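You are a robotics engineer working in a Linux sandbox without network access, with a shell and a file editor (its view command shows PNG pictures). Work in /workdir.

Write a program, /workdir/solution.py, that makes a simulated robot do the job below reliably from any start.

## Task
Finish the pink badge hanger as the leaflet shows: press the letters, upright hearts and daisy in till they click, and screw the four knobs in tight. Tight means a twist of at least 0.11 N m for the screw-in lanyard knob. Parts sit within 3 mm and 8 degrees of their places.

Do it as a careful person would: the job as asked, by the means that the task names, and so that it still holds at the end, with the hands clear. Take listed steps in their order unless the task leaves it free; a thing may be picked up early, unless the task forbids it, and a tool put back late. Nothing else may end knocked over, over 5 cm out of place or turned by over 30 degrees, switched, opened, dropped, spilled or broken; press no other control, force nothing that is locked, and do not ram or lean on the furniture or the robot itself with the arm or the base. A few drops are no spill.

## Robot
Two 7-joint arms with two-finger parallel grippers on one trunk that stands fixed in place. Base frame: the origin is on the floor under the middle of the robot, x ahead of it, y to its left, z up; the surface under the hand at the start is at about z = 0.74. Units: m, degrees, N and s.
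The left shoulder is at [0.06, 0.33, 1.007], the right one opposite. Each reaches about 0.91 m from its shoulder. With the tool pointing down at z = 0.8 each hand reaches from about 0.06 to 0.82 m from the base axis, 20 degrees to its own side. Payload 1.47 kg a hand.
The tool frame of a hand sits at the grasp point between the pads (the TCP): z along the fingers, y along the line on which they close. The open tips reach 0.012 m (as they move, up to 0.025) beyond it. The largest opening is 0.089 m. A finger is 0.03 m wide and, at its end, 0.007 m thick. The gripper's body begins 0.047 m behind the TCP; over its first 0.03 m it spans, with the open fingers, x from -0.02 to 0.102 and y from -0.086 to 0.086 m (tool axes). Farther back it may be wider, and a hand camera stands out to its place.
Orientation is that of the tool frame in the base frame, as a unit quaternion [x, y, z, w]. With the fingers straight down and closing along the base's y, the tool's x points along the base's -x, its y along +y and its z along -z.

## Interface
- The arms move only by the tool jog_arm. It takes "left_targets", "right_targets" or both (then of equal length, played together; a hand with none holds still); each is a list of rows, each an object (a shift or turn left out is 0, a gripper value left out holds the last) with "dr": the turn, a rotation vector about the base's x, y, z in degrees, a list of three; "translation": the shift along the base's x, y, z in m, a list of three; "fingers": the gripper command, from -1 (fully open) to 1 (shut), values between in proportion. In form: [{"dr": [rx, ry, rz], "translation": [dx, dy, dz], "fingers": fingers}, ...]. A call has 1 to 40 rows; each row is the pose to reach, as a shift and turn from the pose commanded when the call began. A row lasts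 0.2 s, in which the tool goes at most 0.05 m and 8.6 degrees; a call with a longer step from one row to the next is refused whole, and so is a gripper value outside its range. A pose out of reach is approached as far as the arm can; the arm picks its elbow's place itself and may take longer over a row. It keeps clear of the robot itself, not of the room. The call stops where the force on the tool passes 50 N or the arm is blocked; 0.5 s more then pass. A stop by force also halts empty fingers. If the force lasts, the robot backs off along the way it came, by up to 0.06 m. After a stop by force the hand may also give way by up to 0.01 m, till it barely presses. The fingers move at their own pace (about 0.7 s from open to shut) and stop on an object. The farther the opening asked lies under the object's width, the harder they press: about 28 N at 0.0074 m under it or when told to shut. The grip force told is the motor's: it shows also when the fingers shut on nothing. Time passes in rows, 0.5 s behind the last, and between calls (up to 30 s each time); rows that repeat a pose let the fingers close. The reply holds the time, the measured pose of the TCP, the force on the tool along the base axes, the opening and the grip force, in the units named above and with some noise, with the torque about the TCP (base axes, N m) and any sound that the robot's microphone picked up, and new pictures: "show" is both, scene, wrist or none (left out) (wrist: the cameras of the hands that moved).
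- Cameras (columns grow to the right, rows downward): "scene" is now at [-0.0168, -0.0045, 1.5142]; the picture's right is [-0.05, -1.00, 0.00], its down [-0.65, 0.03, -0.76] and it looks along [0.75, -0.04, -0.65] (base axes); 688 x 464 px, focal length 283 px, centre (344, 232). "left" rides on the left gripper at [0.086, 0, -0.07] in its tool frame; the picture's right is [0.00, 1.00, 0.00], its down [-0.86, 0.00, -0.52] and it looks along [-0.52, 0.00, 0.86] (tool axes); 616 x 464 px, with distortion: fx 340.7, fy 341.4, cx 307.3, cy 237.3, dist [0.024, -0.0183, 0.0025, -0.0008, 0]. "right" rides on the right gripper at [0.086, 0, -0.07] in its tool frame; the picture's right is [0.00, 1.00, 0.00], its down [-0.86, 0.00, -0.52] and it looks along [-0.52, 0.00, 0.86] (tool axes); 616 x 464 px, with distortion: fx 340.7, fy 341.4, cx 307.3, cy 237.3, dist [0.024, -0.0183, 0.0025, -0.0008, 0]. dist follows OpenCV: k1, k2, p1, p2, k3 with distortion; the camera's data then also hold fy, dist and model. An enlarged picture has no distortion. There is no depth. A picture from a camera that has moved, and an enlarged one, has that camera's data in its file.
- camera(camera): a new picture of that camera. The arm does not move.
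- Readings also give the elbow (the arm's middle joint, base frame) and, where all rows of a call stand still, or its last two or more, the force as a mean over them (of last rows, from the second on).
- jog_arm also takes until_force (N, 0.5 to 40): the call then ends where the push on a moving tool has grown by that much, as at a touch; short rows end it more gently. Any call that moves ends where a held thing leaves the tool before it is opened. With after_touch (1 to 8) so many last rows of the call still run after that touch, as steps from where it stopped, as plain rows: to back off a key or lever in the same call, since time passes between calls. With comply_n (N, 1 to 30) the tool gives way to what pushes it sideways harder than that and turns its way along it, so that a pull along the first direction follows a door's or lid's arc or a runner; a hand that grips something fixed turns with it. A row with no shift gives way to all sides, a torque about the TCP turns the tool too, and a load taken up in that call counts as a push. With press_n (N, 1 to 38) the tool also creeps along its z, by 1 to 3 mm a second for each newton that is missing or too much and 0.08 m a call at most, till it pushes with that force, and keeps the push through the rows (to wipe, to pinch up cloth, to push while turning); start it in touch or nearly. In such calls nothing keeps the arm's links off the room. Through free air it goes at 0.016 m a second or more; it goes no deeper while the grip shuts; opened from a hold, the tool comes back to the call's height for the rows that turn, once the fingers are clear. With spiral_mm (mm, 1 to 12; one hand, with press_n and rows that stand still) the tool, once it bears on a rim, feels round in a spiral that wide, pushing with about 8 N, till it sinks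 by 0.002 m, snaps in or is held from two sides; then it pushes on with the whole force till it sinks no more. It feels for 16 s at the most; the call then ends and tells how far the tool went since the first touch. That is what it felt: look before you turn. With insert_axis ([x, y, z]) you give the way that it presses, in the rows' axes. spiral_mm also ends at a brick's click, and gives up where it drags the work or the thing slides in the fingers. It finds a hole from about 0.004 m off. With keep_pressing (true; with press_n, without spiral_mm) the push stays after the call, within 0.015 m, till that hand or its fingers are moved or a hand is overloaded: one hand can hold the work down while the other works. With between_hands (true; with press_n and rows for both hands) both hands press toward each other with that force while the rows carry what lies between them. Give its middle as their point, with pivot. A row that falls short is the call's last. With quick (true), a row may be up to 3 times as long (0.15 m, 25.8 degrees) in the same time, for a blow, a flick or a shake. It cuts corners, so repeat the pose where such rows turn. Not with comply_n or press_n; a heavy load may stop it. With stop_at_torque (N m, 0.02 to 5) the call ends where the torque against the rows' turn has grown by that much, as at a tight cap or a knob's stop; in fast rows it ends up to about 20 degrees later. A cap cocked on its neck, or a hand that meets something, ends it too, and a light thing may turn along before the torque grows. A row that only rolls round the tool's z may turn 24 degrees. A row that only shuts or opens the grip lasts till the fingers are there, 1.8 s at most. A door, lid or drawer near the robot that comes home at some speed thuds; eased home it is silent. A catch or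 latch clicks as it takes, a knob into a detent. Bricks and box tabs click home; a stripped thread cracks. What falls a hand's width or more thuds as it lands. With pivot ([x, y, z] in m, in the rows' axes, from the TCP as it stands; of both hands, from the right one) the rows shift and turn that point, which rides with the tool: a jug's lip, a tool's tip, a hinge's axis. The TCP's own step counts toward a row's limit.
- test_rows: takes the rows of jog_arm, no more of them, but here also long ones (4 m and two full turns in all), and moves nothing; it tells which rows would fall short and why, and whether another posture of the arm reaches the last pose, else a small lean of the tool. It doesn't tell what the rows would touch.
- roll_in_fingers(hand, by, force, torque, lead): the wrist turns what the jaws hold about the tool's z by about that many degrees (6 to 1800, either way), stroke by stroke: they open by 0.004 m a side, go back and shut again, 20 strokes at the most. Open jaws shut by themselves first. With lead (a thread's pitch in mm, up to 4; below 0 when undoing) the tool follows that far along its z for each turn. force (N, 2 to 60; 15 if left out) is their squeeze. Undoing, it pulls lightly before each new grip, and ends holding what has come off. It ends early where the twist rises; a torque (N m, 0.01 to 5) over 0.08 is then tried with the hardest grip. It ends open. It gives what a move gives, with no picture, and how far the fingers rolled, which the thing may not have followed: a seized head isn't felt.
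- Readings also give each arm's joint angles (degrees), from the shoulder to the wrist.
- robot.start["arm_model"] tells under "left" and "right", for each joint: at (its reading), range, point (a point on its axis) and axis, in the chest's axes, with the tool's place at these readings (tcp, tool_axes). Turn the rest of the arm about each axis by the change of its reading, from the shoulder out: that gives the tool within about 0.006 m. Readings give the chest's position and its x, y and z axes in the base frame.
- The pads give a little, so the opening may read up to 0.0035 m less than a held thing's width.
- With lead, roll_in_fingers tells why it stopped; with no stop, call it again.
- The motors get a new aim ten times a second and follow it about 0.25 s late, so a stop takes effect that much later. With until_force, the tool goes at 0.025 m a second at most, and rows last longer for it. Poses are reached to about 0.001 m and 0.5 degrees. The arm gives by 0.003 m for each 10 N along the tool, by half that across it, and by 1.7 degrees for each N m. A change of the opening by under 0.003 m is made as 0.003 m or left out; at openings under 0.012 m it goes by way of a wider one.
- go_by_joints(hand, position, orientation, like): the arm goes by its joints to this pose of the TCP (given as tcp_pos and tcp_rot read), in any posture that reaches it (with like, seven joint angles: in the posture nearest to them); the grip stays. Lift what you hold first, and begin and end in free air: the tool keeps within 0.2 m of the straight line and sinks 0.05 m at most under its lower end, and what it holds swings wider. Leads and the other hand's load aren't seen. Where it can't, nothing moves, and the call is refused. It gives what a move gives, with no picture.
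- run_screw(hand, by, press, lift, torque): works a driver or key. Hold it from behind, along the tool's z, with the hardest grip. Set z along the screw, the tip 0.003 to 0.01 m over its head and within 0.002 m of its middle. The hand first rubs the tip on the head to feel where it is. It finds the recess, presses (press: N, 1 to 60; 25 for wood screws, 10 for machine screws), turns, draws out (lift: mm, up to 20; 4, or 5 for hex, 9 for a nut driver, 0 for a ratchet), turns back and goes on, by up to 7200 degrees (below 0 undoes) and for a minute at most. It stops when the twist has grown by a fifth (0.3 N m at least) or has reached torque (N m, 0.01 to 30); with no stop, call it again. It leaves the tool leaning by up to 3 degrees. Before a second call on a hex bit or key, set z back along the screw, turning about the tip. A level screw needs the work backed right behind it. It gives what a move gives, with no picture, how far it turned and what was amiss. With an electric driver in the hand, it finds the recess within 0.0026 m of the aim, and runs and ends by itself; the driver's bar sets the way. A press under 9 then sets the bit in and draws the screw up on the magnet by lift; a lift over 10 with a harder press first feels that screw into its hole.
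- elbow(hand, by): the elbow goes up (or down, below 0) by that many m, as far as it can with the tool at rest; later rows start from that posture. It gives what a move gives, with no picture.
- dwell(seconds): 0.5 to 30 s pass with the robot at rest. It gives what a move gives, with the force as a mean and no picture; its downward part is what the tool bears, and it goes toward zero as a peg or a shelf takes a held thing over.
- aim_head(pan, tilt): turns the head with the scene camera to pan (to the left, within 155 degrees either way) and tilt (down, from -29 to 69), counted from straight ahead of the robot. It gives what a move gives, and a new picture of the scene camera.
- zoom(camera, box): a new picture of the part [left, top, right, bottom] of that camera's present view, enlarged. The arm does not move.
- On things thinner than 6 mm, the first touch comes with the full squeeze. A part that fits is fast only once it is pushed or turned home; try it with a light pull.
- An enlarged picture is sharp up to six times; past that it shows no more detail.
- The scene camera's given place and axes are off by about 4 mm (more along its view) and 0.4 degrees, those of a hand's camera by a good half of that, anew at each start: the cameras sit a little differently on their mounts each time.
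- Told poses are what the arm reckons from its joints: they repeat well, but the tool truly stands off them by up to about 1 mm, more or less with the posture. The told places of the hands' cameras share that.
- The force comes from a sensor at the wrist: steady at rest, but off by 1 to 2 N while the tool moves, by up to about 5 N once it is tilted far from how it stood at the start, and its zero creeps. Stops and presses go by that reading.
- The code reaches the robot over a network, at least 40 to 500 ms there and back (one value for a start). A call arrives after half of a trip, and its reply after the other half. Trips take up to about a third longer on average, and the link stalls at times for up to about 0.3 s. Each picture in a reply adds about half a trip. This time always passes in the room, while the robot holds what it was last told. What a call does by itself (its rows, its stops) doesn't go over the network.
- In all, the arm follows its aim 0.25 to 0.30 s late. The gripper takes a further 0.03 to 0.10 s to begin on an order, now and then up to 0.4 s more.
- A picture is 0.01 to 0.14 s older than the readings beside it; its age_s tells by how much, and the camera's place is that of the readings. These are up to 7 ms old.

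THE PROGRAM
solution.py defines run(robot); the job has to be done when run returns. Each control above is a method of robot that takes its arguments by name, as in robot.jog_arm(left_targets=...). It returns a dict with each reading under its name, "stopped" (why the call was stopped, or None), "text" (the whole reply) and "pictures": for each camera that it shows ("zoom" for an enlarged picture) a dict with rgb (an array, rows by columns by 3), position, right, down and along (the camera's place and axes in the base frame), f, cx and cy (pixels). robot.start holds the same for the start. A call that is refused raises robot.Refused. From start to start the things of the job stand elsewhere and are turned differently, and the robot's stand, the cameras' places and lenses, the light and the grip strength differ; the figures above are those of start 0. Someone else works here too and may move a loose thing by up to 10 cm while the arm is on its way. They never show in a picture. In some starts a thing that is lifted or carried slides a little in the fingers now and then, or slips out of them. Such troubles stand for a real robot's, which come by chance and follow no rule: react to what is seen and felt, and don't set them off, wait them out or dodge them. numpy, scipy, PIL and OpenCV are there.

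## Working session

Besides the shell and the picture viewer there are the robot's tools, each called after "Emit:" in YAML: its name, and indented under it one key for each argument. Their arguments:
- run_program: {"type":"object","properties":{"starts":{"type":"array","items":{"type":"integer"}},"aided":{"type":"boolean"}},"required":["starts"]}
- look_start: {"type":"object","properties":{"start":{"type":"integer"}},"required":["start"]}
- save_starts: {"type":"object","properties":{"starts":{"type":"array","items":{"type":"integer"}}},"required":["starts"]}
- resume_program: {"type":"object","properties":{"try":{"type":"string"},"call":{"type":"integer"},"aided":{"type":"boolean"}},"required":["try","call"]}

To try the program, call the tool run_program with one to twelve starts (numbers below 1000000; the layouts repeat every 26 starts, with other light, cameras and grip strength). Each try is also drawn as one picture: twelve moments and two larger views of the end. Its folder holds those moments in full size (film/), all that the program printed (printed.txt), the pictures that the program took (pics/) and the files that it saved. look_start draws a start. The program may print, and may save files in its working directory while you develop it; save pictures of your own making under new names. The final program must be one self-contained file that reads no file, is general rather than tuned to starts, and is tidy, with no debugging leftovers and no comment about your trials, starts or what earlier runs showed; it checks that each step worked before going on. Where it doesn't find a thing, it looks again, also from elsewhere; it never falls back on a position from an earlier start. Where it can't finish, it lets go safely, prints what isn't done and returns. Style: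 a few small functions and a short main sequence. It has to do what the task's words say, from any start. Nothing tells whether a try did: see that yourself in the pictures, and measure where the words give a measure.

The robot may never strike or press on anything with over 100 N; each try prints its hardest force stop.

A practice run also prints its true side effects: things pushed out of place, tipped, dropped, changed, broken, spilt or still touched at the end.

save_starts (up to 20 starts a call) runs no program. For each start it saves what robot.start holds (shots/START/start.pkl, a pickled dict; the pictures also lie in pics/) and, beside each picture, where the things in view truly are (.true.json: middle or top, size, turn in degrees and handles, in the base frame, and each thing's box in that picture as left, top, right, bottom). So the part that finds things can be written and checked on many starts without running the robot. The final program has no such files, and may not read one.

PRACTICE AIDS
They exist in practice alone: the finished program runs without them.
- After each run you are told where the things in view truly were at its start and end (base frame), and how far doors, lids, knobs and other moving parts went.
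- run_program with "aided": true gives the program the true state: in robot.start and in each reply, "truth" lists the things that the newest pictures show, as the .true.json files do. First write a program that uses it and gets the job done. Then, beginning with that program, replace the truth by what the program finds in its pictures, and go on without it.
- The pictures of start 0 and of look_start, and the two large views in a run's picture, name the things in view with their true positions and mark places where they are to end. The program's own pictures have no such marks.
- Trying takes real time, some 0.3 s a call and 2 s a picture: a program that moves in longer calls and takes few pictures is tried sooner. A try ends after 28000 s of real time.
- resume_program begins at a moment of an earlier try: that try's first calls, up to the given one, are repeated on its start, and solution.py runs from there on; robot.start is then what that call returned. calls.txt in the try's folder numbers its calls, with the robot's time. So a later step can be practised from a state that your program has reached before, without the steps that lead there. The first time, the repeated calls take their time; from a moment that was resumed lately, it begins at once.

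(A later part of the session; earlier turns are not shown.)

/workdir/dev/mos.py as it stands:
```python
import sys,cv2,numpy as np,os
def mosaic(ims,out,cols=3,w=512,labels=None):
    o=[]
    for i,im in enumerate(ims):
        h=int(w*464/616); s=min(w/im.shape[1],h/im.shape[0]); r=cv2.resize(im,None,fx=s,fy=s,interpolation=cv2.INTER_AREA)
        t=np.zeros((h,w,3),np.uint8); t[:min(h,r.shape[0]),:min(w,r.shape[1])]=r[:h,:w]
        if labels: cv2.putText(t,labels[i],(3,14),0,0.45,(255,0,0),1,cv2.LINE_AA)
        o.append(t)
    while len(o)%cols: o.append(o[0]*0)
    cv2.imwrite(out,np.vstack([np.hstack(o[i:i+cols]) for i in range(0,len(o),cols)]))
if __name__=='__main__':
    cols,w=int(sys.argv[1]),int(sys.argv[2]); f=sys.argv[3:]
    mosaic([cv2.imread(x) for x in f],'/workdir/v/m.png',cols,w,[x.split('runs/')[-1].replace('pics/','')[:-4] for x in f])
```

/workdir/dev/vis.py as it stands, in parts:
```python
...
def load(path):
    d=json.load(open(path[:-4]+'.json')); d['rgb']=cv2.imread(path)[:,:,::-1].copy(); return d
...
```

Emit:
run_program:
  starts: [0,5,8,10,11,13,20,22,25,14,3,1]
  aided: true

```text
start 0: the program ran to its end; ended at 93 s after 80 calls; force stops 0; side effects: none; picture: runs/007_start0/film.png
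truly, at the start (base frame, m): pegged letter b middle [0.74, 0.178, 0.757], turned -4.0 degrees; pegged letter a middle [0.527, -0.312, 0.763], turned 180.0 degrees; pegged letter d middle [0.61, -0.312, 0.763], turned 0.0 degrees; pegged letter g middle [0.448, 0.243, 0.76], turned -16.0 degrees; pegged letter e middle [0.758, 0.271, 0.757], turned 55.0 degrees; pegged letter s middle [0.435, -0.203, 0.751], turned 177.0 degrees; wooden heart middle [0.472, 0.347, 0.759], turned 176.0 degrees; wooden heart middle [0.72, -0.182, 0.759], turned -57.0 degrees; wooden daisy middle [0.744, 0.087, 0.76], turned -134.0 degrees; screw-in lanyard knob middle [0.681, 0.163, 0.76], turned -34.0 degrees; screw-in lanyard knob middle [0.72, -0.264, 0.76], turned 84.0 degrees; screw-in lanyard knob middle [0.766, 0.01, 0.755], turned -9.0 degrees; screw-in lanyard knob middle [0.466, -0.354, 0.76], turned -114.0 degrees; drilled pink plaque middle [0.557, -0.025, 0.759], turned -90.0 degrees; badge hanger work board middle [0.602, -0.025, 0.75], turned -90.0 degrees
truly, at the end (base frame, m): pegged letter b middle [0.74, 0.178, 0.757], turned -4.0 degrees; pegged letter a middle [0.527, -0.312, 0.763], turned 180.0 degrees; pegged letter d middle [0.61, -0.312, 0.763], turned 0.0 degrees; pegged letter g middle [0.448, 0.243, 0.76], turned -16.0 degrees; pegged letter e middle [0.758, 0.271, 0.757], turned 55.0 degrees; pegged letter s middle [0.435, -0.203, 0.751], turned 177.0 degrees; wooden heart middle [0.472, 0.347, 0.759], turned 176.0 degrees; wooden heart middle [0.72, -0.182, 0.759], turned -57.0 degrees; wooden daisy middle [0.744, 0.087, 0.76], turned -134.0 degrees; screw-in lanyard knob middle [0.681, 0.163, 0.76], turned -34.0 degrees; screw-in lanyard knob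 middle [0.72, -0.264, 0.76], turned 84.0 degrees; screw-in lanyard knob middle [0.766, 0.01, 0.755], turned -9.0 degrees; screw-in lanyard knob middle [0.466, -0.354, 0.76], turned -114.0 degrees; fabric paint middle [0.474, 0.74, 0.831], turned -90.0 degrees; folded painted t-shirt middle [0.502, 0.745, 0.771], turned -89.0 degrees; folded painted t-shirt middle [0.494, 0.737, 0.75], turned -91.0 degrees
13
real 162.57231211662292 cpu 3.123485579 146.6, 3.6, 75.1, 81.0]
right_elbow: [-0.091, -0.2931, 1.2611]
chest position: [0.0001, 0.0, 1.0069]
chest axes: [[1.0, 0.0001, 0.0], [-0.0001, 1.0, 0.0], [0.0, 0.0, 1.0]]
head pan, tilt: [-3.0, 40.9]

start 5: the program ran to its end; ended at 118 s after 80 calls; force stops 0; side effects: none; picture: runs/007_start5/film.png
truly, at the start (base frame, m): pegged letter b middle [0.729, 0.235, 0.762], turned -174.0 degrees; pegged letter a middle [0.427, -0.311, 0.754], turned 79.0 degrees; pegged letter d middle [0.709, -0.174, 0.757], turned -95.0 degrees; pegged letter g middle [0.452, 0.256, 0.756], turned -125.0 degrees; pegged letter e middle [0.567, 0.339, 0.763], turned -90.0 degrees; pegged letter s middle [0.55, -0.463, 0.751], turned -38.0 degrees; wooden heart middle [0.68, 0.137, 0.759], turned 16.0 degrees; wooden heart middle [0.618, -0.439, 0.749], turned -8.0 degrees; wooden daisy middle [0.744, 0.32, 0.76], turned 112.0 degrees; screw-in lanyard knob middle [0.744, 0.144, 0.76], turned 62.0 degrees; screw-in lanyard knob middle [0.442, 0.058, 0.756], turned 140.0 degrees; screw-in lanyard knob middle [0.743, -0.003, 0.76], turned 151.0 degrees; screw-in lanyard knob middle [0.681, -0.261, 0.76], turned 68.0 degrees; drilled pink plaque middle [0.557, -0.025, 0.759], turned -90.0 degrees; badge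 hanger work board middle [0.602, -0.025, 0.75], turned -90.0 degrees
truly, at the end (base frame, m): pegged letter b middle [0.729, 0.235, 0.762], turned -174.0 degrees; pegged letter a middle [0.427, -0.311, 0.754], turned 79.0 degrees; pegged letter d middle [0.709, -0.174, 0.757], turned -95.0 degrees; pegged letter g middle [0.452, 0.256, 0.756], turned -125.0 degrees; pegged letter e middle [0.567, 0.339, 0.763], turned -90.0 degrees; pegged letter s middle [0.55, -0.463, 0.751], turned -38.0 degrees; wooden heart middle [0.68, 0.137, 0.759], turned 16.0 degrees; wooden heart middle [0.618, -0.439, 0.749], turned -8.0 degrees; wooden daisy middle [0.744, 0.32, 0.76], turned 112.0 degrees; screw-in lanyard knob middle [0.744, 0.144, 0.76], turned 62.0 degrees; screw-in lanyard knob middle [0.442, 0.058, 0.756], turned 140.0 degrees; screw-in lanyard knob middle [0.743, -0.003, 0.76], turned 151.0 degrees; screw-in lanyard knob middle [0.681, -0.261, 0.76], turned 68.0 degrees; fabric paint middle [0.474, 0.74, 0.831], turned -90.0 degrees; folded painted t-shirt middle [0.502, 0.745, 0.771], turned -89.0 degrees; folded painted t-shirt middle [0.494, 0.737, 0.75], turned -91.0 degrees
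13
real 187.7508511543274 cpu 2.907565967 -2.1, 74.9, 86.9]
right_elbow: [-0.0961, -0.3279, 1.2598]
chest position: [-0.0001, -0.0001, 1.0071]
chest axes: [[1.0, 0.0001, 0.0], [-0.0001, 1.0, 0.0], [0.0, 0.0, 1.0]]
head pan, tilt: [-2.2, 51.1]

start 8: the program ran to its end; ended at 111 s after 80 calls; force stops 0; side effects: none; picture: runs/007_start8/film.png
truly, at the start (base frame, m): pegged letter b middle [0.74, 0.286, 0.751], turned -102.0 degrees; pegged letter a middle [0.527, -0.412, 0.763], turned 180.0 degrees; pegged letter d middle [0.737, -0.351, 0.757], turned -37.0 degrees; pegged letter g middle [0.527, 0.162, 0.763], turned 0.0 degrees; pegged letter e middle [0.519, 0.281, 0.757], turned -139.0 degrees; pegged letter s middle [0.539, -0.543, 0.757], turned -179.0 degrees; wooden heart middle [0.652, 0.237, 0.763], turned -90.0 degrees; wooden heart middle [0.707, -0.273, 0.757], turned 47.0 degrees; wooden daisy middle [0.676, 0.038, 0.76], turned -31.0 degrees; screw-in lanyard knob middle [0.728, 0.074, 0.76], turned 97.0 degrees; screw-in lanyard knob middle [0.746, -0.056, 0.76], turned 117.0 degrees; screw-in lanyard knob middle [0.416, -0.217, 0.751], turned 147.0 degrees; screw-in lanyard knob middle [0.472, -0.406, 0.76], turned 19.0 degrees; drilled pink plaque middle [0.557, -0.125, 0.759], turned -90.0 degrees; badge hanger work board middle [0.602, -0.125, 0.75], turned -90.0 degrees
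truly, at the end (base frame, m): pegged letter b middle [0.74, 0.286, 0.751], turned -102.0 degrees; pegged letter a middle [0.527, -0.412, 0.763], turned 180.0 degrees; pegged letter d middle [0.737, -0.351, 0.757], turned -37.0 degrees; pegged letter g middle [0.527, 0.162, 0.763], turned 0.0 degrees; pegged letter e middle [0.519, 0.281, 0.757], turned -139.0 degrees; pegged letter s middle [0.539, -0.543, 0.757], turned -179.0 degrees; wooden heart middle [0.652, 0.237, 0.763], turned -90.0 degrees; wooden heart middle [0.707, -0.273, 0.757], turned 47.0 degrees; wooden daisy middle [0.676, 0.038, 0.76], turned -31.0 degrees; screw-in lanyard knob middle [0.728, 0.074, 0.76], turned 97.0 degrees; screw-in lanyard knob middle [0.746, -0.056, 0.76], turned 117.0 degrees; screw-in lanyard knob middle [0.416, -0.217, 0.751], turned 147.0 degrees; screw-in lanyard knob middle [0.472, -0.406, 0.76], turned 19.0 degrees; fabric paint middle [0.474, 0.64, 0.831], turned -90.0 degrees; folded painted t-shirt middle [0.502, 0.645, 0.771], turned -89.0 degrees; folded painted t-shirt middle [0.494, 0.637, 0.75], turned -91.0 degrees
13
real 179.60103583335876 cpu 3.133015201 , -4.1, 72.7, 69.3]
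right_elbow: [-0.0657, -0.2989, 1.275]
chest position: [-0.0001, 0.0001, 1.0071]
chest axes: [[1.0, 0.0001, 0.0], [-0.0001, 1.0, 0.0], [0.0, 0.0, 1.0]]
head pan, tilt: [-8.6, 51.1]

start 10: the program ran to its end; ended at 99 s after 80 calls; force stops 0; side effects: none; picture: runs/007_start10/film.png
truly, at the start (base frame, m): pegged letter b middle [0.434, 0.022, 0.753], turned -149.0 degrees; pegged letter a middle [0.744, -0.562, 0.761], turned 78.0 degrees; pegged letter d middle [0.678, -0.417, 0.757], turned -97.0 degrees; pegged letter g middle [0.527, 0.062, 0.763], turned 0.0 degrees; pegged letter e middle [0.446, 0.124, 0.754], turned 78.0 degrees; pegged letter s middle [0.567, -0.587, 0.763], turned -90.0 degrees; wooden heart middle [0.56, 0.197, 0.749], turned -178.0 degrees; wooden heart middle [0.549, -0.643, 0.753], turned -99.0 degrees; wooden daisy middle [0.692, 0.062, 0.763], turned -90.0 degrees; screw-in lanyard knob middle [0.765, 0.048, 0.756], turned 140.0 degrees; screw-in lanyard knob middle [0.728, -0.264, 0.76], turned -37.0 degrees; screw-in lanyard knob middle [0.737, -0.18, 0.76], turned -176.0 degrees; screw-in lanyard knob middle [0.662, -0.019, 0.76], turned 180.0 degrees; drilled pink plaque middle [0.557, -0.225, 0.759], turned -90.0 degrees; badge hanger work board middle [0.602, -0.225, 0.75], turned -90.0 degrees; fabric paint middle [0.474, 0.54, 0.831], turned -90.0 degrees
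truly, at the end (base frame, m): pegged letter b middle [0.434, 0.022, 0.753], turned -149.0 degrees; pegged letter a middle [0.744, -0.562, 0.761], turned 78.0 degrees; pegged letter d middle [0.678, -0.417, 0.757], turned -97.0 degrees; pegged letter g middle [0.527, 0.062, 0.763], turned 0.0 degrees; pegged letter e middle [0.446, 0.124, 0.754], turned 78.0 degrees; pegged letter s middle [0.567, -0.587, 0.763], turned -90.0 degrees; wooden heart middle [0.56, 0.197, 0.749], turned -178.0 degrees; wooden heart middle [0.549, -0.643, 0.753], turned -99.0 degrees; wooden daisy middle [0.692, 0.062, 0.763], turned -90.0 degrees; screw-in lanyard knob middle [0.765, 0.048, 0.756], turned 140.0 degrees; screw-in lanyard knob middle [0.728, -0.264, 0.76], turned -37.0 degrees; screw-in lanyard knob middle [0.737, -0.18, 0.76], turned -176.0 degrees; screw-in lanyard knob middle [0.662, -0.019, 0.76], turned 180.0 degrees; fabric paint middle [0.474, 0.54, 0.831], turned -90.0 degrees; folded painted t-shirt middle [0.502, 0.545, 0.771], turned -89.0 degrees; folded painted t-shirt middle [0.494, 0.537, 0.75], turned -91.0 degrees
13
real 162.99033403396606 cpu 2.914249027 , -4.8, 69.3, 54.5]
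right_elbow: [-0.0119, -0.3029, 1.295]
chest position: [-0.0002, 0.0001, 1.007]
chest axes: [[1.0, 0.0002, 0.0], [-0.0002, 1.0, 0.0], [0.0, 0.0, 1.0]]
head pan, tilt: [-11.9, 51.2]

start 11: the program ran to its end; ended at 95 s after 80 calls; force stops 0; side effects: none; picture: runs/007_start11/film.png
truly, at the start (base frame, m): pegged letter b middle [0.612, 0.163, 0.763], turned -90.0 degrees; pegged letter a middle [0.527, -0.412, 0.763], turned 180.0 degrees; pegged letter d middle [0.746, -0.464, 0.757], turned 168.0 degrees; pegged letter g middle [0.465, 0.178, 0.76], turned -28.0 degrees; pegged letter e middle [0.768, 0.195, 0.753], turned 18.0 degrees; pegged letter s middle [0.676, -0.348, 0.76], turned 149.0 degrees; wooden heart middle [0.592, 0.329, 0.751], turned -2.0 degrees; wooden heart middle [0.549, -0.557, 0.751], turned 54.0 degrees; wooden daisy middle [0.461, 0.246, 0.76], turned -123.0 degrees; screw-in lanyard knob middle [0.665, 0.025, 0.761], turned -176.0 degrees; screw-in lanyard knob middle [0.739, -0.305, 0.76], turned 101.0 degrees; screw-in lanyard knob middle [0.702, -0.28, 0.76], turned -84.0 degrees; screw-in lanyard knob middle [0.745, -0.064, 0.76], turned 60.0 degrees; drilled pink plaque middle [0.557, -0.125, 0.759], turned -90.0 degrees; badge hanger work board middle [0.602, -0.125, 0.75], turned -90.0 degrees
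truly, at the end (base frame, m): pegged letter b middle [0.612, 0.163, 0.763], turned -90.0 degrees; pegged letter a middle [0.527, -0.412, 0.763], turned 180.0 degrees; pegged letter d middle [0.746, -0.464, 0.757], turned 168.0 degrees; pegged letter g middle [0.465, 0.178, 0.76], turned -28.0 degrees; pegged letter e middle [0.768, 0.195, 0.753], turned 18.0 degrees; pegged letter s middle [0.676, -0.348, 0.76], turned 149.0 degrees; wooden heart middle [0.592, 0.329, 0.751], turned -2.0 degrees; wooden heart middle [0.549, -0.557, 0.751], turned 54.0 degrees; wooden daisy middle [0.461, 0.246, 0.76], turned -123.0 degrees; screw-in lanyard knob middle [0.665, 0.025, 0.761], turned -176.0 degrees; screw-in lanyard knob middle [0.739, -0.305, 0.76], turned 101.0 degrees; screw-in lanyard knob middle [0.702, -0.28, 0.76], turned -84.0 degrees; screw-in lanyard knob middle [0.745, -0.064, 0.76], turned 60.0 degrees; fabric paint middle [0.474, 0.64, 0.831], turned -90.0 degrees; folded painted t-shirt middle [0.502, 0.645, 0.771], turned -89.0 degrees; folded painted t-shirt middle [0.494, 0.637, 0.75], turned -91.0 degrees
13
real 164.47956085205078 cpu 3.104183416 , -2.1, 72.6, 67.2]
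right_elbow: [-0.0609, -0.2871, 1.275]
chest position: [-0.0001, -0.0002, 1.007]
chest axes: [[1.0, 0.0001, 0.0], [-0.0001, 1.0, 0.0], [0.0, 0.0, 1.0]]
head pan, tilt: [-8.7, 51.0]

start 13: the program ran to its end; ended at 104 s after 80 calls; force stops 0; side effects: none; picture: runs/007_start13/film.png
truly, at the start (base frame, m): pegged letter b middle [0.612, 0.063, 0.763], turned -90.0 degrees; pegged letter a middle [0.527, -0.512, 0.763], turned 180.0 degrees; pegged letter g middle [0.762, 0.121, 0.754], turned -146.0 degrees; pegged letter e middle [0.447, -0.149, 0.751], turned 0.0 degrees; pegged letter s middle [0.459, -0.491, 0.76], turned -3.0 degrees; wooden heart middle [0.483, 0.147, 0.759], turned 125.0 degrees; wooden heart middle [0.576, -0.648, 0.749], turned -35.0 degrees; wooden daisy middle [0.732, -0.088, 0.76], turned -16.0 degrees; screw-in lanyard knob middle [0.675, -0.06, 0.76], turned -142.0 degrees; screw-in lanyard knob middle [0.397, -0.254, 0.751], turned -15.0 degrees; screw-in lanyard knob middle [0.675, -0.401, 0.76], turned -4.0 degrees; screw-in lanyard knob middle [0.74, -0.368, 0.76], turned -36.0 degrees; drilled pink plaque middle [0.557, -0.225, 0.759], turned -90.0 degrees; badge hanger work board middle [0.602, -0.225, 0.75], turned -90.0 degrees; fabric paint middle [0.474, 0.54, 0.831], turned -90.0 degrees
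truly, at the end (base frame, m): pegged letter b middle [0.612, 0.063, 0.763], turned -90.0 degrees; pegged letter a middle [0.527, -0.512, 0.763], turned 180.0 degrees; pegged letter d middle [0.738, -0.465, 0.758], turned -94.0 degrees; pegged letter g middle [0.762, 0.121, 0.754], turned -146.0 degrees; pegged letter e middle [0.447, -0.149, 0.751], turned 0.0 degrees; pegged letter s middle [0.459, -0.491, 0.76], turned -3.0 degrees; wooden heart middle [0.483, 0.147, 0.759], turned 125.0 degrees; wooden heart middle [0.576, -0.648, 0.749], turned -35.0 degrees; wooden daisy middle [0.732, -0.088, 0.76], turned -16.0 degrees; screw-in lanyard knob middle [0.675, -0.06, 0.76], turned -142.0 degrees; screw-in lanyard knob middle [0.397, -0.254, 0.751], turned -15.0 degrees; screw-in lanyard knob middle [0.675, -0.401, 0.76], turned -4.0 degrees; screw-in lanyard knob middle [0.74, -0.368, 0.76], turned -36.0 degrees; fabric paint middle [0.474, 0.54, 0.831], turned -90.0 degrees; folded painted t-shirt middle [0.502, 0.545, 0.771], turned -89.0 degrees; folded painted t-shirt middle [0.494, 0.537, 0.75], turned -91.0 degrees
13
real 170.88623452186584 cpu 2.933681139 8, -6.1, 69.8, 55.7]
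right_elbow: [-0.0162, -0.311, 1.2938]
chest position: [0.0001, 0.0002, 1.0071]
chest axes: [[1.0, 0.0001, 0.0], [-0.0001, 1.0, 0.0], [0.0, 0.0, 1.0]]
head pan, tilt: [-9.6, 51.5]

start 20: the program ran to its end; ended at 132 s after 80 calls; force stops 0; side effects: none; picture: runs/007_start20/film.png
truly, at the start (base frame, m): pegged letter b middle [0.735, -0.012, 0.757], turned -146.0 degrees; pegged letter a middle [0.475, -0.605, 0.761], turned -134.0 degrees; pegged letter g middle [0.442, 0.068, 0.755], turned 149.0 degrees; pegged letter e middle [0.506, 0.183, 0.757], turned -135.0 degrees; pegged letter s middle [0.467, -0.495, 0.76], turned -10.0 degrees; wooden heart middle [0.652, 0.137, 0.763], turned -90.0 degrees; wooden heart middle [0.6, -0.647, 0.749], turned -3.0 degrees; wooden daisy middle [0.64, 0.22, 0.751], turned -15.0 degrees; screw-in lanyard knob middle [0.73, -0.396, 0.76], turned 158.0 degrees; screw-in lanyard knob middle [0.659, -0.243, 0.76], turned -174.0 degrees; screw-in lanyard knob middle [0.674, -0.07, 0.76], turned 110.0 degrees; screw-in lanyard knob middle [0.73, -0.129, 0.76], turned -163.0 degrees; drilled pink plaque middle [0.557, -0.225, 0.759], turned -90.0 degrees; badge hanger work board middle [0.602, -0.225, 0.75], turned -90.0 degrees; fabric paint middle [0.474, 0.54, 0.831], turned -90.0 degrees
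truly, at the end (base frame, m): pegged letter b middle [0.735, -0.012, 0.757], turned -146.0 degrees; pegged letter a middle [0.475, -0.605, 0.761], turned -134.0 degrees; pegged letter d middle [0.766, -0.495, 0.753], turned -3.0 degrees; pegged letter g middle [0.442, 0.068, 0.755], turned 149.0 degrees; pegged letter e middle [0.506, 0.183, 0.757], turned -135.0 degrees; pegged letter s middle [0.467, -0.495, 0.76], turned -10.0 degrees; wooden heart middle [0.652, 0.137, 0.763], turned -90.0 degrees; wooden heart middle [0.6, -0.647, 0.749], turned -3.0 degrees; wooden daisy middle [0.64, 0.22, 0.751], turned -15.0 degrees; screw-in lanyard knob middle [0.73, -0.396, 0.76], turned 158.0 degrees; screw-in lanyard knob middle [0.659, -0.243, 0.76], turned -174.0 degrees; screw-in lanyard knob middle [0.674, -0.07, 0.76], turned 110.0 degrees; screw-in lanyard knob middle [0.73, -0.129, 0.76], turned -163.0 degrees; fabric paint middle [0.474, 0.54, 0.831], turned -90.0 degrees; folded painted t-shirt middle [0.502, 0.545, 0.771], turned -89.0 degrees; folded painted t-shirt middle [0.494, 0.537, 0.75], turned -91.0 degrees
13
real 200.240807056427 cpu 3.036492882 , -4.9, 69.3, 54.6]
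right_elbow: [-0.012, -0.3039, 1.295]
chest position: [-0.0001, -0.0002, 1.007]
chest axes: [[1.0, 0.0001, 0.0], [-0.0001, 1.0, 0.0], [0.0, 0.0, 1.0]]
head pan, tilt: [-20.6, 52.7]

start 22: the program ran to its end; ended at 104 s after 80 calls; force stops 0; side effects: none; picture: runs/007_start22/film.png
truly, at the start (base frame, m): pegged letter b middle [0.726, 0.084, 0.757], turned -47.0 degrees; pegged letter a middle [0.448, -0.398, 0.755], turned 89.0 degrees; pegged letter d middle [0.483, -0.533, 0.756], turned 72.0 degrees; pegged letter g middle [0.468, 0.193, 0.76], turned 53.0 degrees; pegged letter e middle [0.772, 0.216, 0.754], turned -74.0 degrees; pegged letter s middle [0.567, -0.487, 0.763], turned -90.0 degrees; wooden heart middle [0.749, -0.005, 0.759], turned -99.0 degrees; wooden daisy middle [0.532, 0.293, 0.756], turned 180.0 degrees; screw-in lanyard knob middle [0.754, -0.129, 0.758], turned 77.0 degrees; screw-in lanyard knob middle [0.375, 0.05, 0.751], turned 7.0 degrees; screw-in lanyard knob middle [0.676, -0.341, 0.76], turned 118.0 degrees; screw-in lanyard knob middle [0.729, -0.218, 0.76], turned 32.0 degrees; drilled pink plaque middle [0.557, -0.125, 0.759], turned -90.0 degrees; badge hanger work board middle [0.602, -0.125, 0.75], turned -90.0 degrees
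truly, at the end (base frame, m): pegged letter b middle [0.726, 0.084, 0.757], turned -47.0 degrees; pegged letter a middle [0.448, -0.398, 0.755], turned 89.0 degrees; pegged letter d middle [0.483, -0.533, 0.756], turned 72.0 degrees; pegged letter g middle [0.468, 0.193, 0.76], turned 53.0 degrees; pegged letter e middle [0.772, 0.216, 0.754], turned -74.0 degrees; pegged letter s middle [0.567, -0.487, 0.763], turned -90.0 degrees; wooden heart middle [0.749, -0.005, 0.759], turned -99.0 degrees; wooden heart middle [0.747, -0.499, 0.759], turned -174.0 degrees; wooden daisy middle [0.532, 0.293, 0.756], turned 180.0 degrees; screw-in lanyard knob middle [0.754, -0.129, 0.758], turned 77.0 degrees; screw-in lanyard knob middle [0.375, 0.05, 0.751], turned 7.0 degrees; screw-in lanyard knob middle [0.676, -0.341, 0.76], turned 118.0 degrees; screw-in lanyard knob middle [0.729, -0.218, 0.76], turned 32.0 degrees; fabric paint middle [0.474, 0.64, 0.831], turned -90.0 degrees; folded painted t-shirt middle [0.502, 0.645, 0.771], turned -89.0 degrees; folded painted t-shirt middle [0.494, 0.637, 0.75], turned -91.0 degrees
13
real 172.97877430915833 cpu 3.030069754  -3.6, 72.6, 68.8]
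right_elbow: [-0.0661, -0.296, 1.2751]
chest position: [-0.0002, -0.0001, 1.007]
chest axes: [[1.0, 0.0001, 0.0], [-0.0001, 1.0, 0.0], [0.0, 0.0, 1.0]]
head pan, tilt: [-14.2, 53.9]

start 25: the program ran to its end; ended at 91 s after 80 calls; force stops 0; side effects: none; picture: runs/007_start25/film.png
truly, at the start (base frame, m): pegged letter b middle [0.768, 0.176, 0.753], turned 98.0 degrees; pegged letter a middle [0.701, -0.542, 0.753], turned 174.0 degrees; pegged letter d middle [0.755, -0.407, 0.751], turned 173.0 degrees; pegged letter g middle [0.527, 0.162, 0.763], turned 0.0 degrees; pegged letter e middle [0.441, 0.196, 0.754], turned -115.0 degrees; pegged letter s middle [0.548, -0.565, 0.751], turned 66.0 degrees; wooden heart middle [0.747, 0.257, 0.759], turned 112.0 degrees; wooden heart middle [0.481, -0.488, 0.759], turned 157.0 degrees; wooden daisy middle [0.678, 0.049, 0.76], turned 61.0 degrees; screw-in lanyard knob middle [0.765, -0.115, 0.755], turned 34.0 degrees; screw-in lanyard knob middle [0.706, 0.109, 0.76], turned -93.0 degrees; screw-in lanyard knob middle [0.743, -0.25, 0.76], turned 143.0 degrees; screw-in lanyard knob middle [0.367, -0.41, 0.751], turned -146.0 degrees; drilled pink plaque middle [0.557, -0.125, 0.759], turned -90.0 degrees; badge hanger work board middle [0.602, -0.125, 0.75], turned -90.0 degrees
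truly, at the end (base frame, m): pegged letter b middle [0.768, 0.176, 0.753], turned 98.0 degrees; pegged letter a middle [0.701, -0.542, 0.753], turned 174.0 degrees; pegged letter d middle [0.755, -0.407, 0.751], turned 173.0 degrees; pegged letter g middle [0.527, 0.162, 0.763], turned 0.0 degrees; pegged letter e middle [0.441, 0.196, 0.754], turned -115.0 degrees; pegged letter s middle [0.548, -0.565, 0.751], turned 66.0 degrees; wooden heart middle [0.747, 0.257, 0.759], turned 112.0 degrees; wooden heart middle [0.481, -0.488, 0.759], turned 157.0 degrees; wooden daisy middle [0.678, 0.049, 0.76], turned 61.0 degrees; screw-in lanyard knob middle [0.765, -0.115, 0.755], turned 34.0 degrees; screw-in lanyard knob middle [0.706, 0.109, 0.76], turned -93.0 degrees; screw-in lanyard knob middle [0.743, -0.25, 0.76], turned 143.0 degrees; screw-in lanyard knob middle [0.367, -0.41, 0.751], turned -146.0 degrees; fabric paint middle [0.474, 0.64, 0.831], turned -90.0 degrees; folded painted t-shirt middle [0.502, 0.645, 0.771], turned -89.0 degrees; folded painted t-shirt middle [0.494, 0.637, 0.75], turned -91.0 degrees
13
real 163.16481518745422 cpu 2.929066094  -3.9, 72.6, 69.0]
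right_elbow: [-0.067, -0.2971, 1.2741]
chest position: [-0.0001, -0.0001, 1.007]
chest axes: [[1.0, 0.0001, 0.0], [-0.0001, 1.0, 0.0], [0.0, 0.0, 1.0]]
head pan, tilt: [-12.3, 52.0]

start 14: the program ran to its end; ended at 95 s after 80 calls; force stops 0; side effects: none; picture: runs/007_start14/film.png
truly, at the start (base frame, m): pegged letter b middle [0.474, 0.329, 0.758], turned 23.0 degrees; pegged letter a middle [0.414, -0.355, 0.749], turned 43.0 degrees; pegged letter d middle [0.582, -0.484, 0.757], turned 80.0 degrees; pegged letter g middle [0.753, 0.289, 0.756], turned -115.0 degrees; pegged letter e middle [0.766, 0.204, 0.751], turned -157.0 degrees; pegged letter s middle [0.677, -0.311, 0.76], turned 91.0 degrees; wooden heart middle [0.624, 0.336, 0.749], turned -118.0 degrees; wooden heart middle [0.513, -0.489, 0.75], turned -115.0 degrees; wooden daisy middle [0.47, 0.225, 0.76], turned 25.0 degrees; screw-in lanyard knob middle [0.766, 0.041, 0.755], turned -18.0 degrees; screw-in lanyard knob middle [0.721, -0.262, 0.76], turned -127.0 degrees; screw-in lanyard knob middle [0.443, -0.074, 0.756], turned 159.0 degrees; screw-in lanyard knob middle [0.747, -0.47, 0.756], turned -22.0 degrees; drilled pink plaque middle [0.557, -0.075, 0.759], turned -90.0 degrees; badge hanger work board middle [0.602, -0.075, 0.75], turned -90.0 degrees
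truly, at the end (base frame, m): pegged letter b middle [0.474, 0.329, 0.758], turned 23.0 degrees; pegged letter a middle [0.414, -0.355, 0.749], turned 43.0 degrees; pegged letter d middle [0.582, -0.484, 0.757], turned 80.0 degrees; pegged letter g middle [0.753, 0.289, 0.756], turned -115.0 degrees; pegged letter e middle [0.766, 0.204, 0.751], turned -157.0 degrees; pegged letter s middle [0.677, -0.311, 0.76], turned 91.0 degrees; wooden heart middle [0.624, 0.336, 0.749], turned -118.0 degrees; wooden heart middle [0.513, -0.489, 0.75], turned -115.0 degrees; wooden daisy middle [0.47, 0.225, 0.76], turned 25.0 degrees; screw-in lanyard knob middle [0.766, 0.041, 0.755], turned -18.0 degrees; screw-in lanyard knob middle [0.721, -0.262, 0.76], turned -127.0 degrees; screw-in lanyard knob middle [0.443, -0.074, 0.756], turned 159.0 degrees; screw-in lanyard knob middle [0.747, -0.47, 0.756], turned -22.0 degrees; folded painted t-shirt middle [0.502, 0.695, 0.771], turned -89.0 degrees; folded painted t-shirt middle [0.494, 0.687, 0.75], turned -91.0 degrees
13
real 163.6685733795166 cpu 2.925408493 , -2.5, 145.6, -1.9, 74.1, 76.4]
right_elbow: [-0.084, -0.3012, 1.266]
chest position: [0.0001, 0.0, 1.007]
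chest axes: [[1.0, 0.0, 0.0], [0.0, 1.0, 0.0], [0.0, 0.0, 1.0]]
head pan, tilt: [-1.5, 51.7]

start 3: the program ran to its end; ended at 110 s after 80 calls; force stops 0; side effects: none; picture: runs/007_start3/film.png
truly, at the start (base frame, m): pegged letter b middle [0.737, 0.304, 0.762], turned -141.0 degrees; pegged letter a middle [0.729, -0.506, 0.754], turned 180.0 degrees; pegged letter d middle [0.707, -0.26, 0.757], turned 58.0 degrees; pegged letter g middle [0.454, 0.221, 0.756], turned 65.0 degrees; pegged letter e middle [0.608, 0.33, 0.757], turned -150.0 degrees; pegged letter s middle [0.483, -0.482, 0.755], turned -140.0 degrees; wooden heart middle [0.661, 0.02, 0.759], turned 82.0 degrees; wooden heart middle [0.465, -0.417, 0.762], turned 105.0 degrees; wooden daisy middle [0.76, 0.216, 0.76], turned 104.0 degrees; screw-in lanyard knob middle [0.748, 0.112, 0.76], turned 132.0 degrees; screw-in lanyard knob middle [0.756, 0.025, 0.756], turned 59.0 degrees; screw-in lanyard knob middle [0.742, -0.038, 0.76], turned 28.0 degrees; screw-in lanyard knob middle [0.704, 0.076, 0.76], turned -108.0 degrees; drilled pink plaque middle [0.557, -0.075, 0.759], turned -90.0 degrees; badge hanger work board middle [0.602, -0.075, 0.75], turned -90.0 degrees; fabric paint middle [0.474, 0.69, 0.831], turned -90.0 degrees
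truly, at the end (base frame, m): pegged letter b middle [0.737, 0.304, 0.762], turned -141.0 degrees; pegged letter a middle [0.729, -0.506, 0.754], turned 180.0 degrees; pegged letter d middle [0.707, -0.26, 0.757], turned 58.0 degrees; pegged letter g middle [0.454, 0.221, 0.756], turned 65.0 degrees; pegged letter e middle [0.608, 0.33, 0.757], turned -150.0 degrees; pegged letter s middle [0.483, -0.482, 0.755], turned -140.0 degrees; wooden heart middle [0.661, 0.02, 0.759], turned 82.0 degrees; wooden heart middle [0.465, -0.417, 0.762], turned 105.0 degrees; wooden daisy middle [0.76, 0.216, 0.76], turned 104.0 degrees; screw-in lanyard knob middle [0.748, 0.112, 0.76], turned 132.0 degrees; screw-in lanyard knob middle [0.756, 0.025, 0.756], turned 59.0 degrees; screw-in lanyard knob middle [0.742, -0.038, 0.76], turned 28.0 degrees; screw-in lanyard knob middle [0.704, 0.076, 0.76], turned -108.0 degrees; folded painted t-shirt middle [0.502, 0.695, 0.771], turned -89.0 degrees; folded painted t-shirt middle [0.494, 0.687, 0.75], turned -91.0 degrees
13
real 181.614755153656 cpu 2.989027026 4.2, 75.5]
right_elbow: [-0.0831, -0.2969, 1.2662]
chest position: [-0.0002, -0.0001, 1.0071]
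chest axes: [[1.0, 0.0001, 0.0002], [-0.0001, 1.0, 0.0], [-0.0002, 0.0, 1.0]]
head pan, tilt: [-5.1, 51.3]

start 1: the program ran to its end; ended at 119 s after 80 calls; force stops 0; side effects: none; picture: runs/007_start1/film.png
truly, at the start (base frame, m): pegged letter b middle [0.683, 0.139, 0.757], turned -46.0 degrees; pegged letter a middle [0.613, -0.441, 0.752], turned 144.0 degrees; pegged letter d middle [0.685, -0.254, 0.757], turned 88.0 degrees; pegged letter g middle [0.475, 0.331, 0.76], turned 32.0 degrees; pegged letter e middle [0.773, 0.279, 0.754], turned 33.0 degrees; pegged letter s middle [0.46, -0.32, 0.76], turned 77.0 degrees; wooden heart middle [0.802, 0.372, 0.751], turned -69.0 degrees; wooden heart middle [0.737, -0.127, 0.758], turned 92.0 degrees; wooden daisy middle [0.672, -0.043, 0.759], turned -37.0 degrees; screw-in lanyard knob middle [0.734, 0.211, 0.76], turned -39.0 degrees; screw-in lanyard knob middle [0.402, 0.076, 0.751], turned 56.0 degrees; screw-in lanyard knob middle [0.753, -0.377, 0.76], turned -56.0 degrees; screw-in lanyard knob middle [0.756, -0.062, 0.756], turned 65.0 degrees; drilled pink plaque middle [0.557, -0.025, 0.759], turned -90.0 degrees; badge hanger work board middle [0.602, -0.025, 0.75], turned -90.0 degrees; folded painted t-shirt middle [0.502, 0.745, 0.771], turned -89.0 degrees
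truly, at the end (base frame, m): pegged letter b middle [0.683, 0.139, 0.757], turned -46.0 degrees; pegged letter a middle [0.613, -0.441, 0.752], turned 144.0 degrees; pegged letter d middle [0.685, -0.254, 0.757], turned 88.0 degrees; pegged letter g middle [0.475, 0.331, 0.76], turned 32.0 degrees; pegged letter e middle [0.773, 0.279, 0.754], turned 33.0 degrees; pegged letter s middle [0.46, -0.32, 0.76], turned 77.0 degrees; wooden heart middle [0.802, 0.372, 0.751], turned -69.0 degrees; wooden heart middle [0.737, -0.127, 0.758], turned 92.0 degrees; wooden daisy middle [0.672, -0.043, 0.759], turned -37.0 degrees; screw-in lanyard knob middle [0.734, 0.211, 0.76], turned -39.0 degrees; screw-in lanyard knob middle [0.402, 0.076, 0.751], turned 56.0 degrees; screw-in lanyard knob middle [0.753, -0.377, 0.76], turned -56.0 degrees; screw-in lanyard knob middle [0.756, -0.062, 0.756], turned 65.0 degrees; fabric paint middle [0.474, 0.74, 0.831], turned -90.0 degrees; folded painted t-shirt middle [0.502, 0.745, 0.771], turned -89.0 degrees; folded painted t-shirt middle [0.494, 0.737, 0.75], turned -91.0 degrees
13
real 189.16264486312866 cpu 2.975705207 0, 146.7, -0.8, 75.1, 85.6]
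right_elbow: [-0.096, -0.3201, 1.2612]
chest position: [-0.0001, 0.0001, 1.007]
chest axes: [[1.0, 0.0, 0.0], [0.0, 1.0, 0.0], [0.0, 0.0, 1.0]]
head pan, tilt: [-2.6, 51.6]
```

```bash
cd /workdir; for d in runs/007*; do echo $d $(stat -c %y $d/solution.py | cut -c12-19) $(stat -c %y $d/printed.txt| cut -c12-19); done; cat runs/007*/printed.txt | grep -e refused -e STOP -e "no " | head; df -h /workdir | tail -1; du -sh runs
cat > dev/show.py <<'E'
import sys,glob,pickle
from mos import mosaic
cols,w=int(sys.argv[1]),int(sys.argv[2]); F=sys.argv[3:]
mosaic([pickle.load(open(f,'rb'))['rgb'][:,:,::-1] for f in F],'/workdir/v/m.png',cols,w,[f.split('start')[-1][:-4] for f in F])
E
python3 dev/show.py 6 256 runs/007_start22/*part*.pkl runs/007_start22/*survey*.pkl
```

```text
runs/007_start0 16:26:05 16:28:49
runs/007_start1 16:26:40 16:29:50
runs/007_start10 16:26:08 16:28:51
runs/007_start11 16:27:28 16:30:13
runs/007_start13 16:26:08 16:28:59
runs/007_start14 16:27:21 16:30:06
runs/007_start20 16:26:37 16:29:58
runs/007_start22 16:27:28 16:30:22
runs/007_start25 16:26:43 16:29:27
runs/007_start3 16:26:44 16:29:46
runs/007_start5 16:26:09 16:29:17
runs/007_start8 16:27:26 16:30:26
/dev/vda        252G  2.1G   80G   3% /
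676M	runs
```

View /workdir/v/m.png

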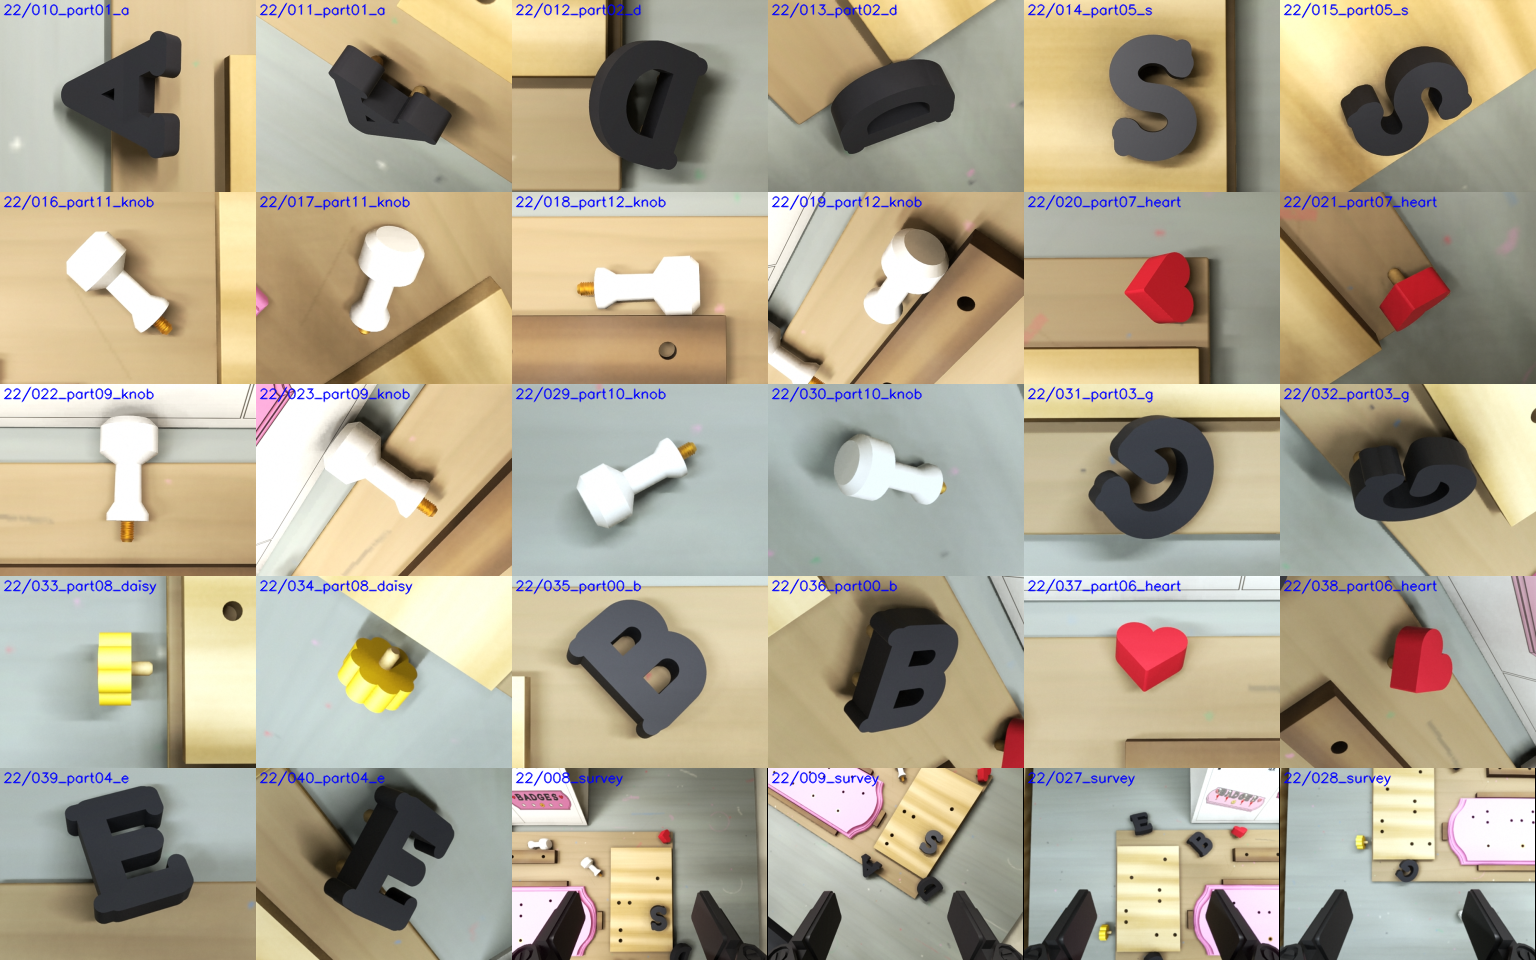

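```bash
cd /workdir; python3 dev/show.py 6 256 runs/007_start25/*part*.pkl runs/007_start13/*_e.pkl runs/007_start5/*_a.pkl;  cp v/m.png v/a.png; python3 dev/show.py 3 512 runs/007_start22/00[234]*.pkl runs/007_start20/00[234]*.pkl
```

```text
(no output)
```

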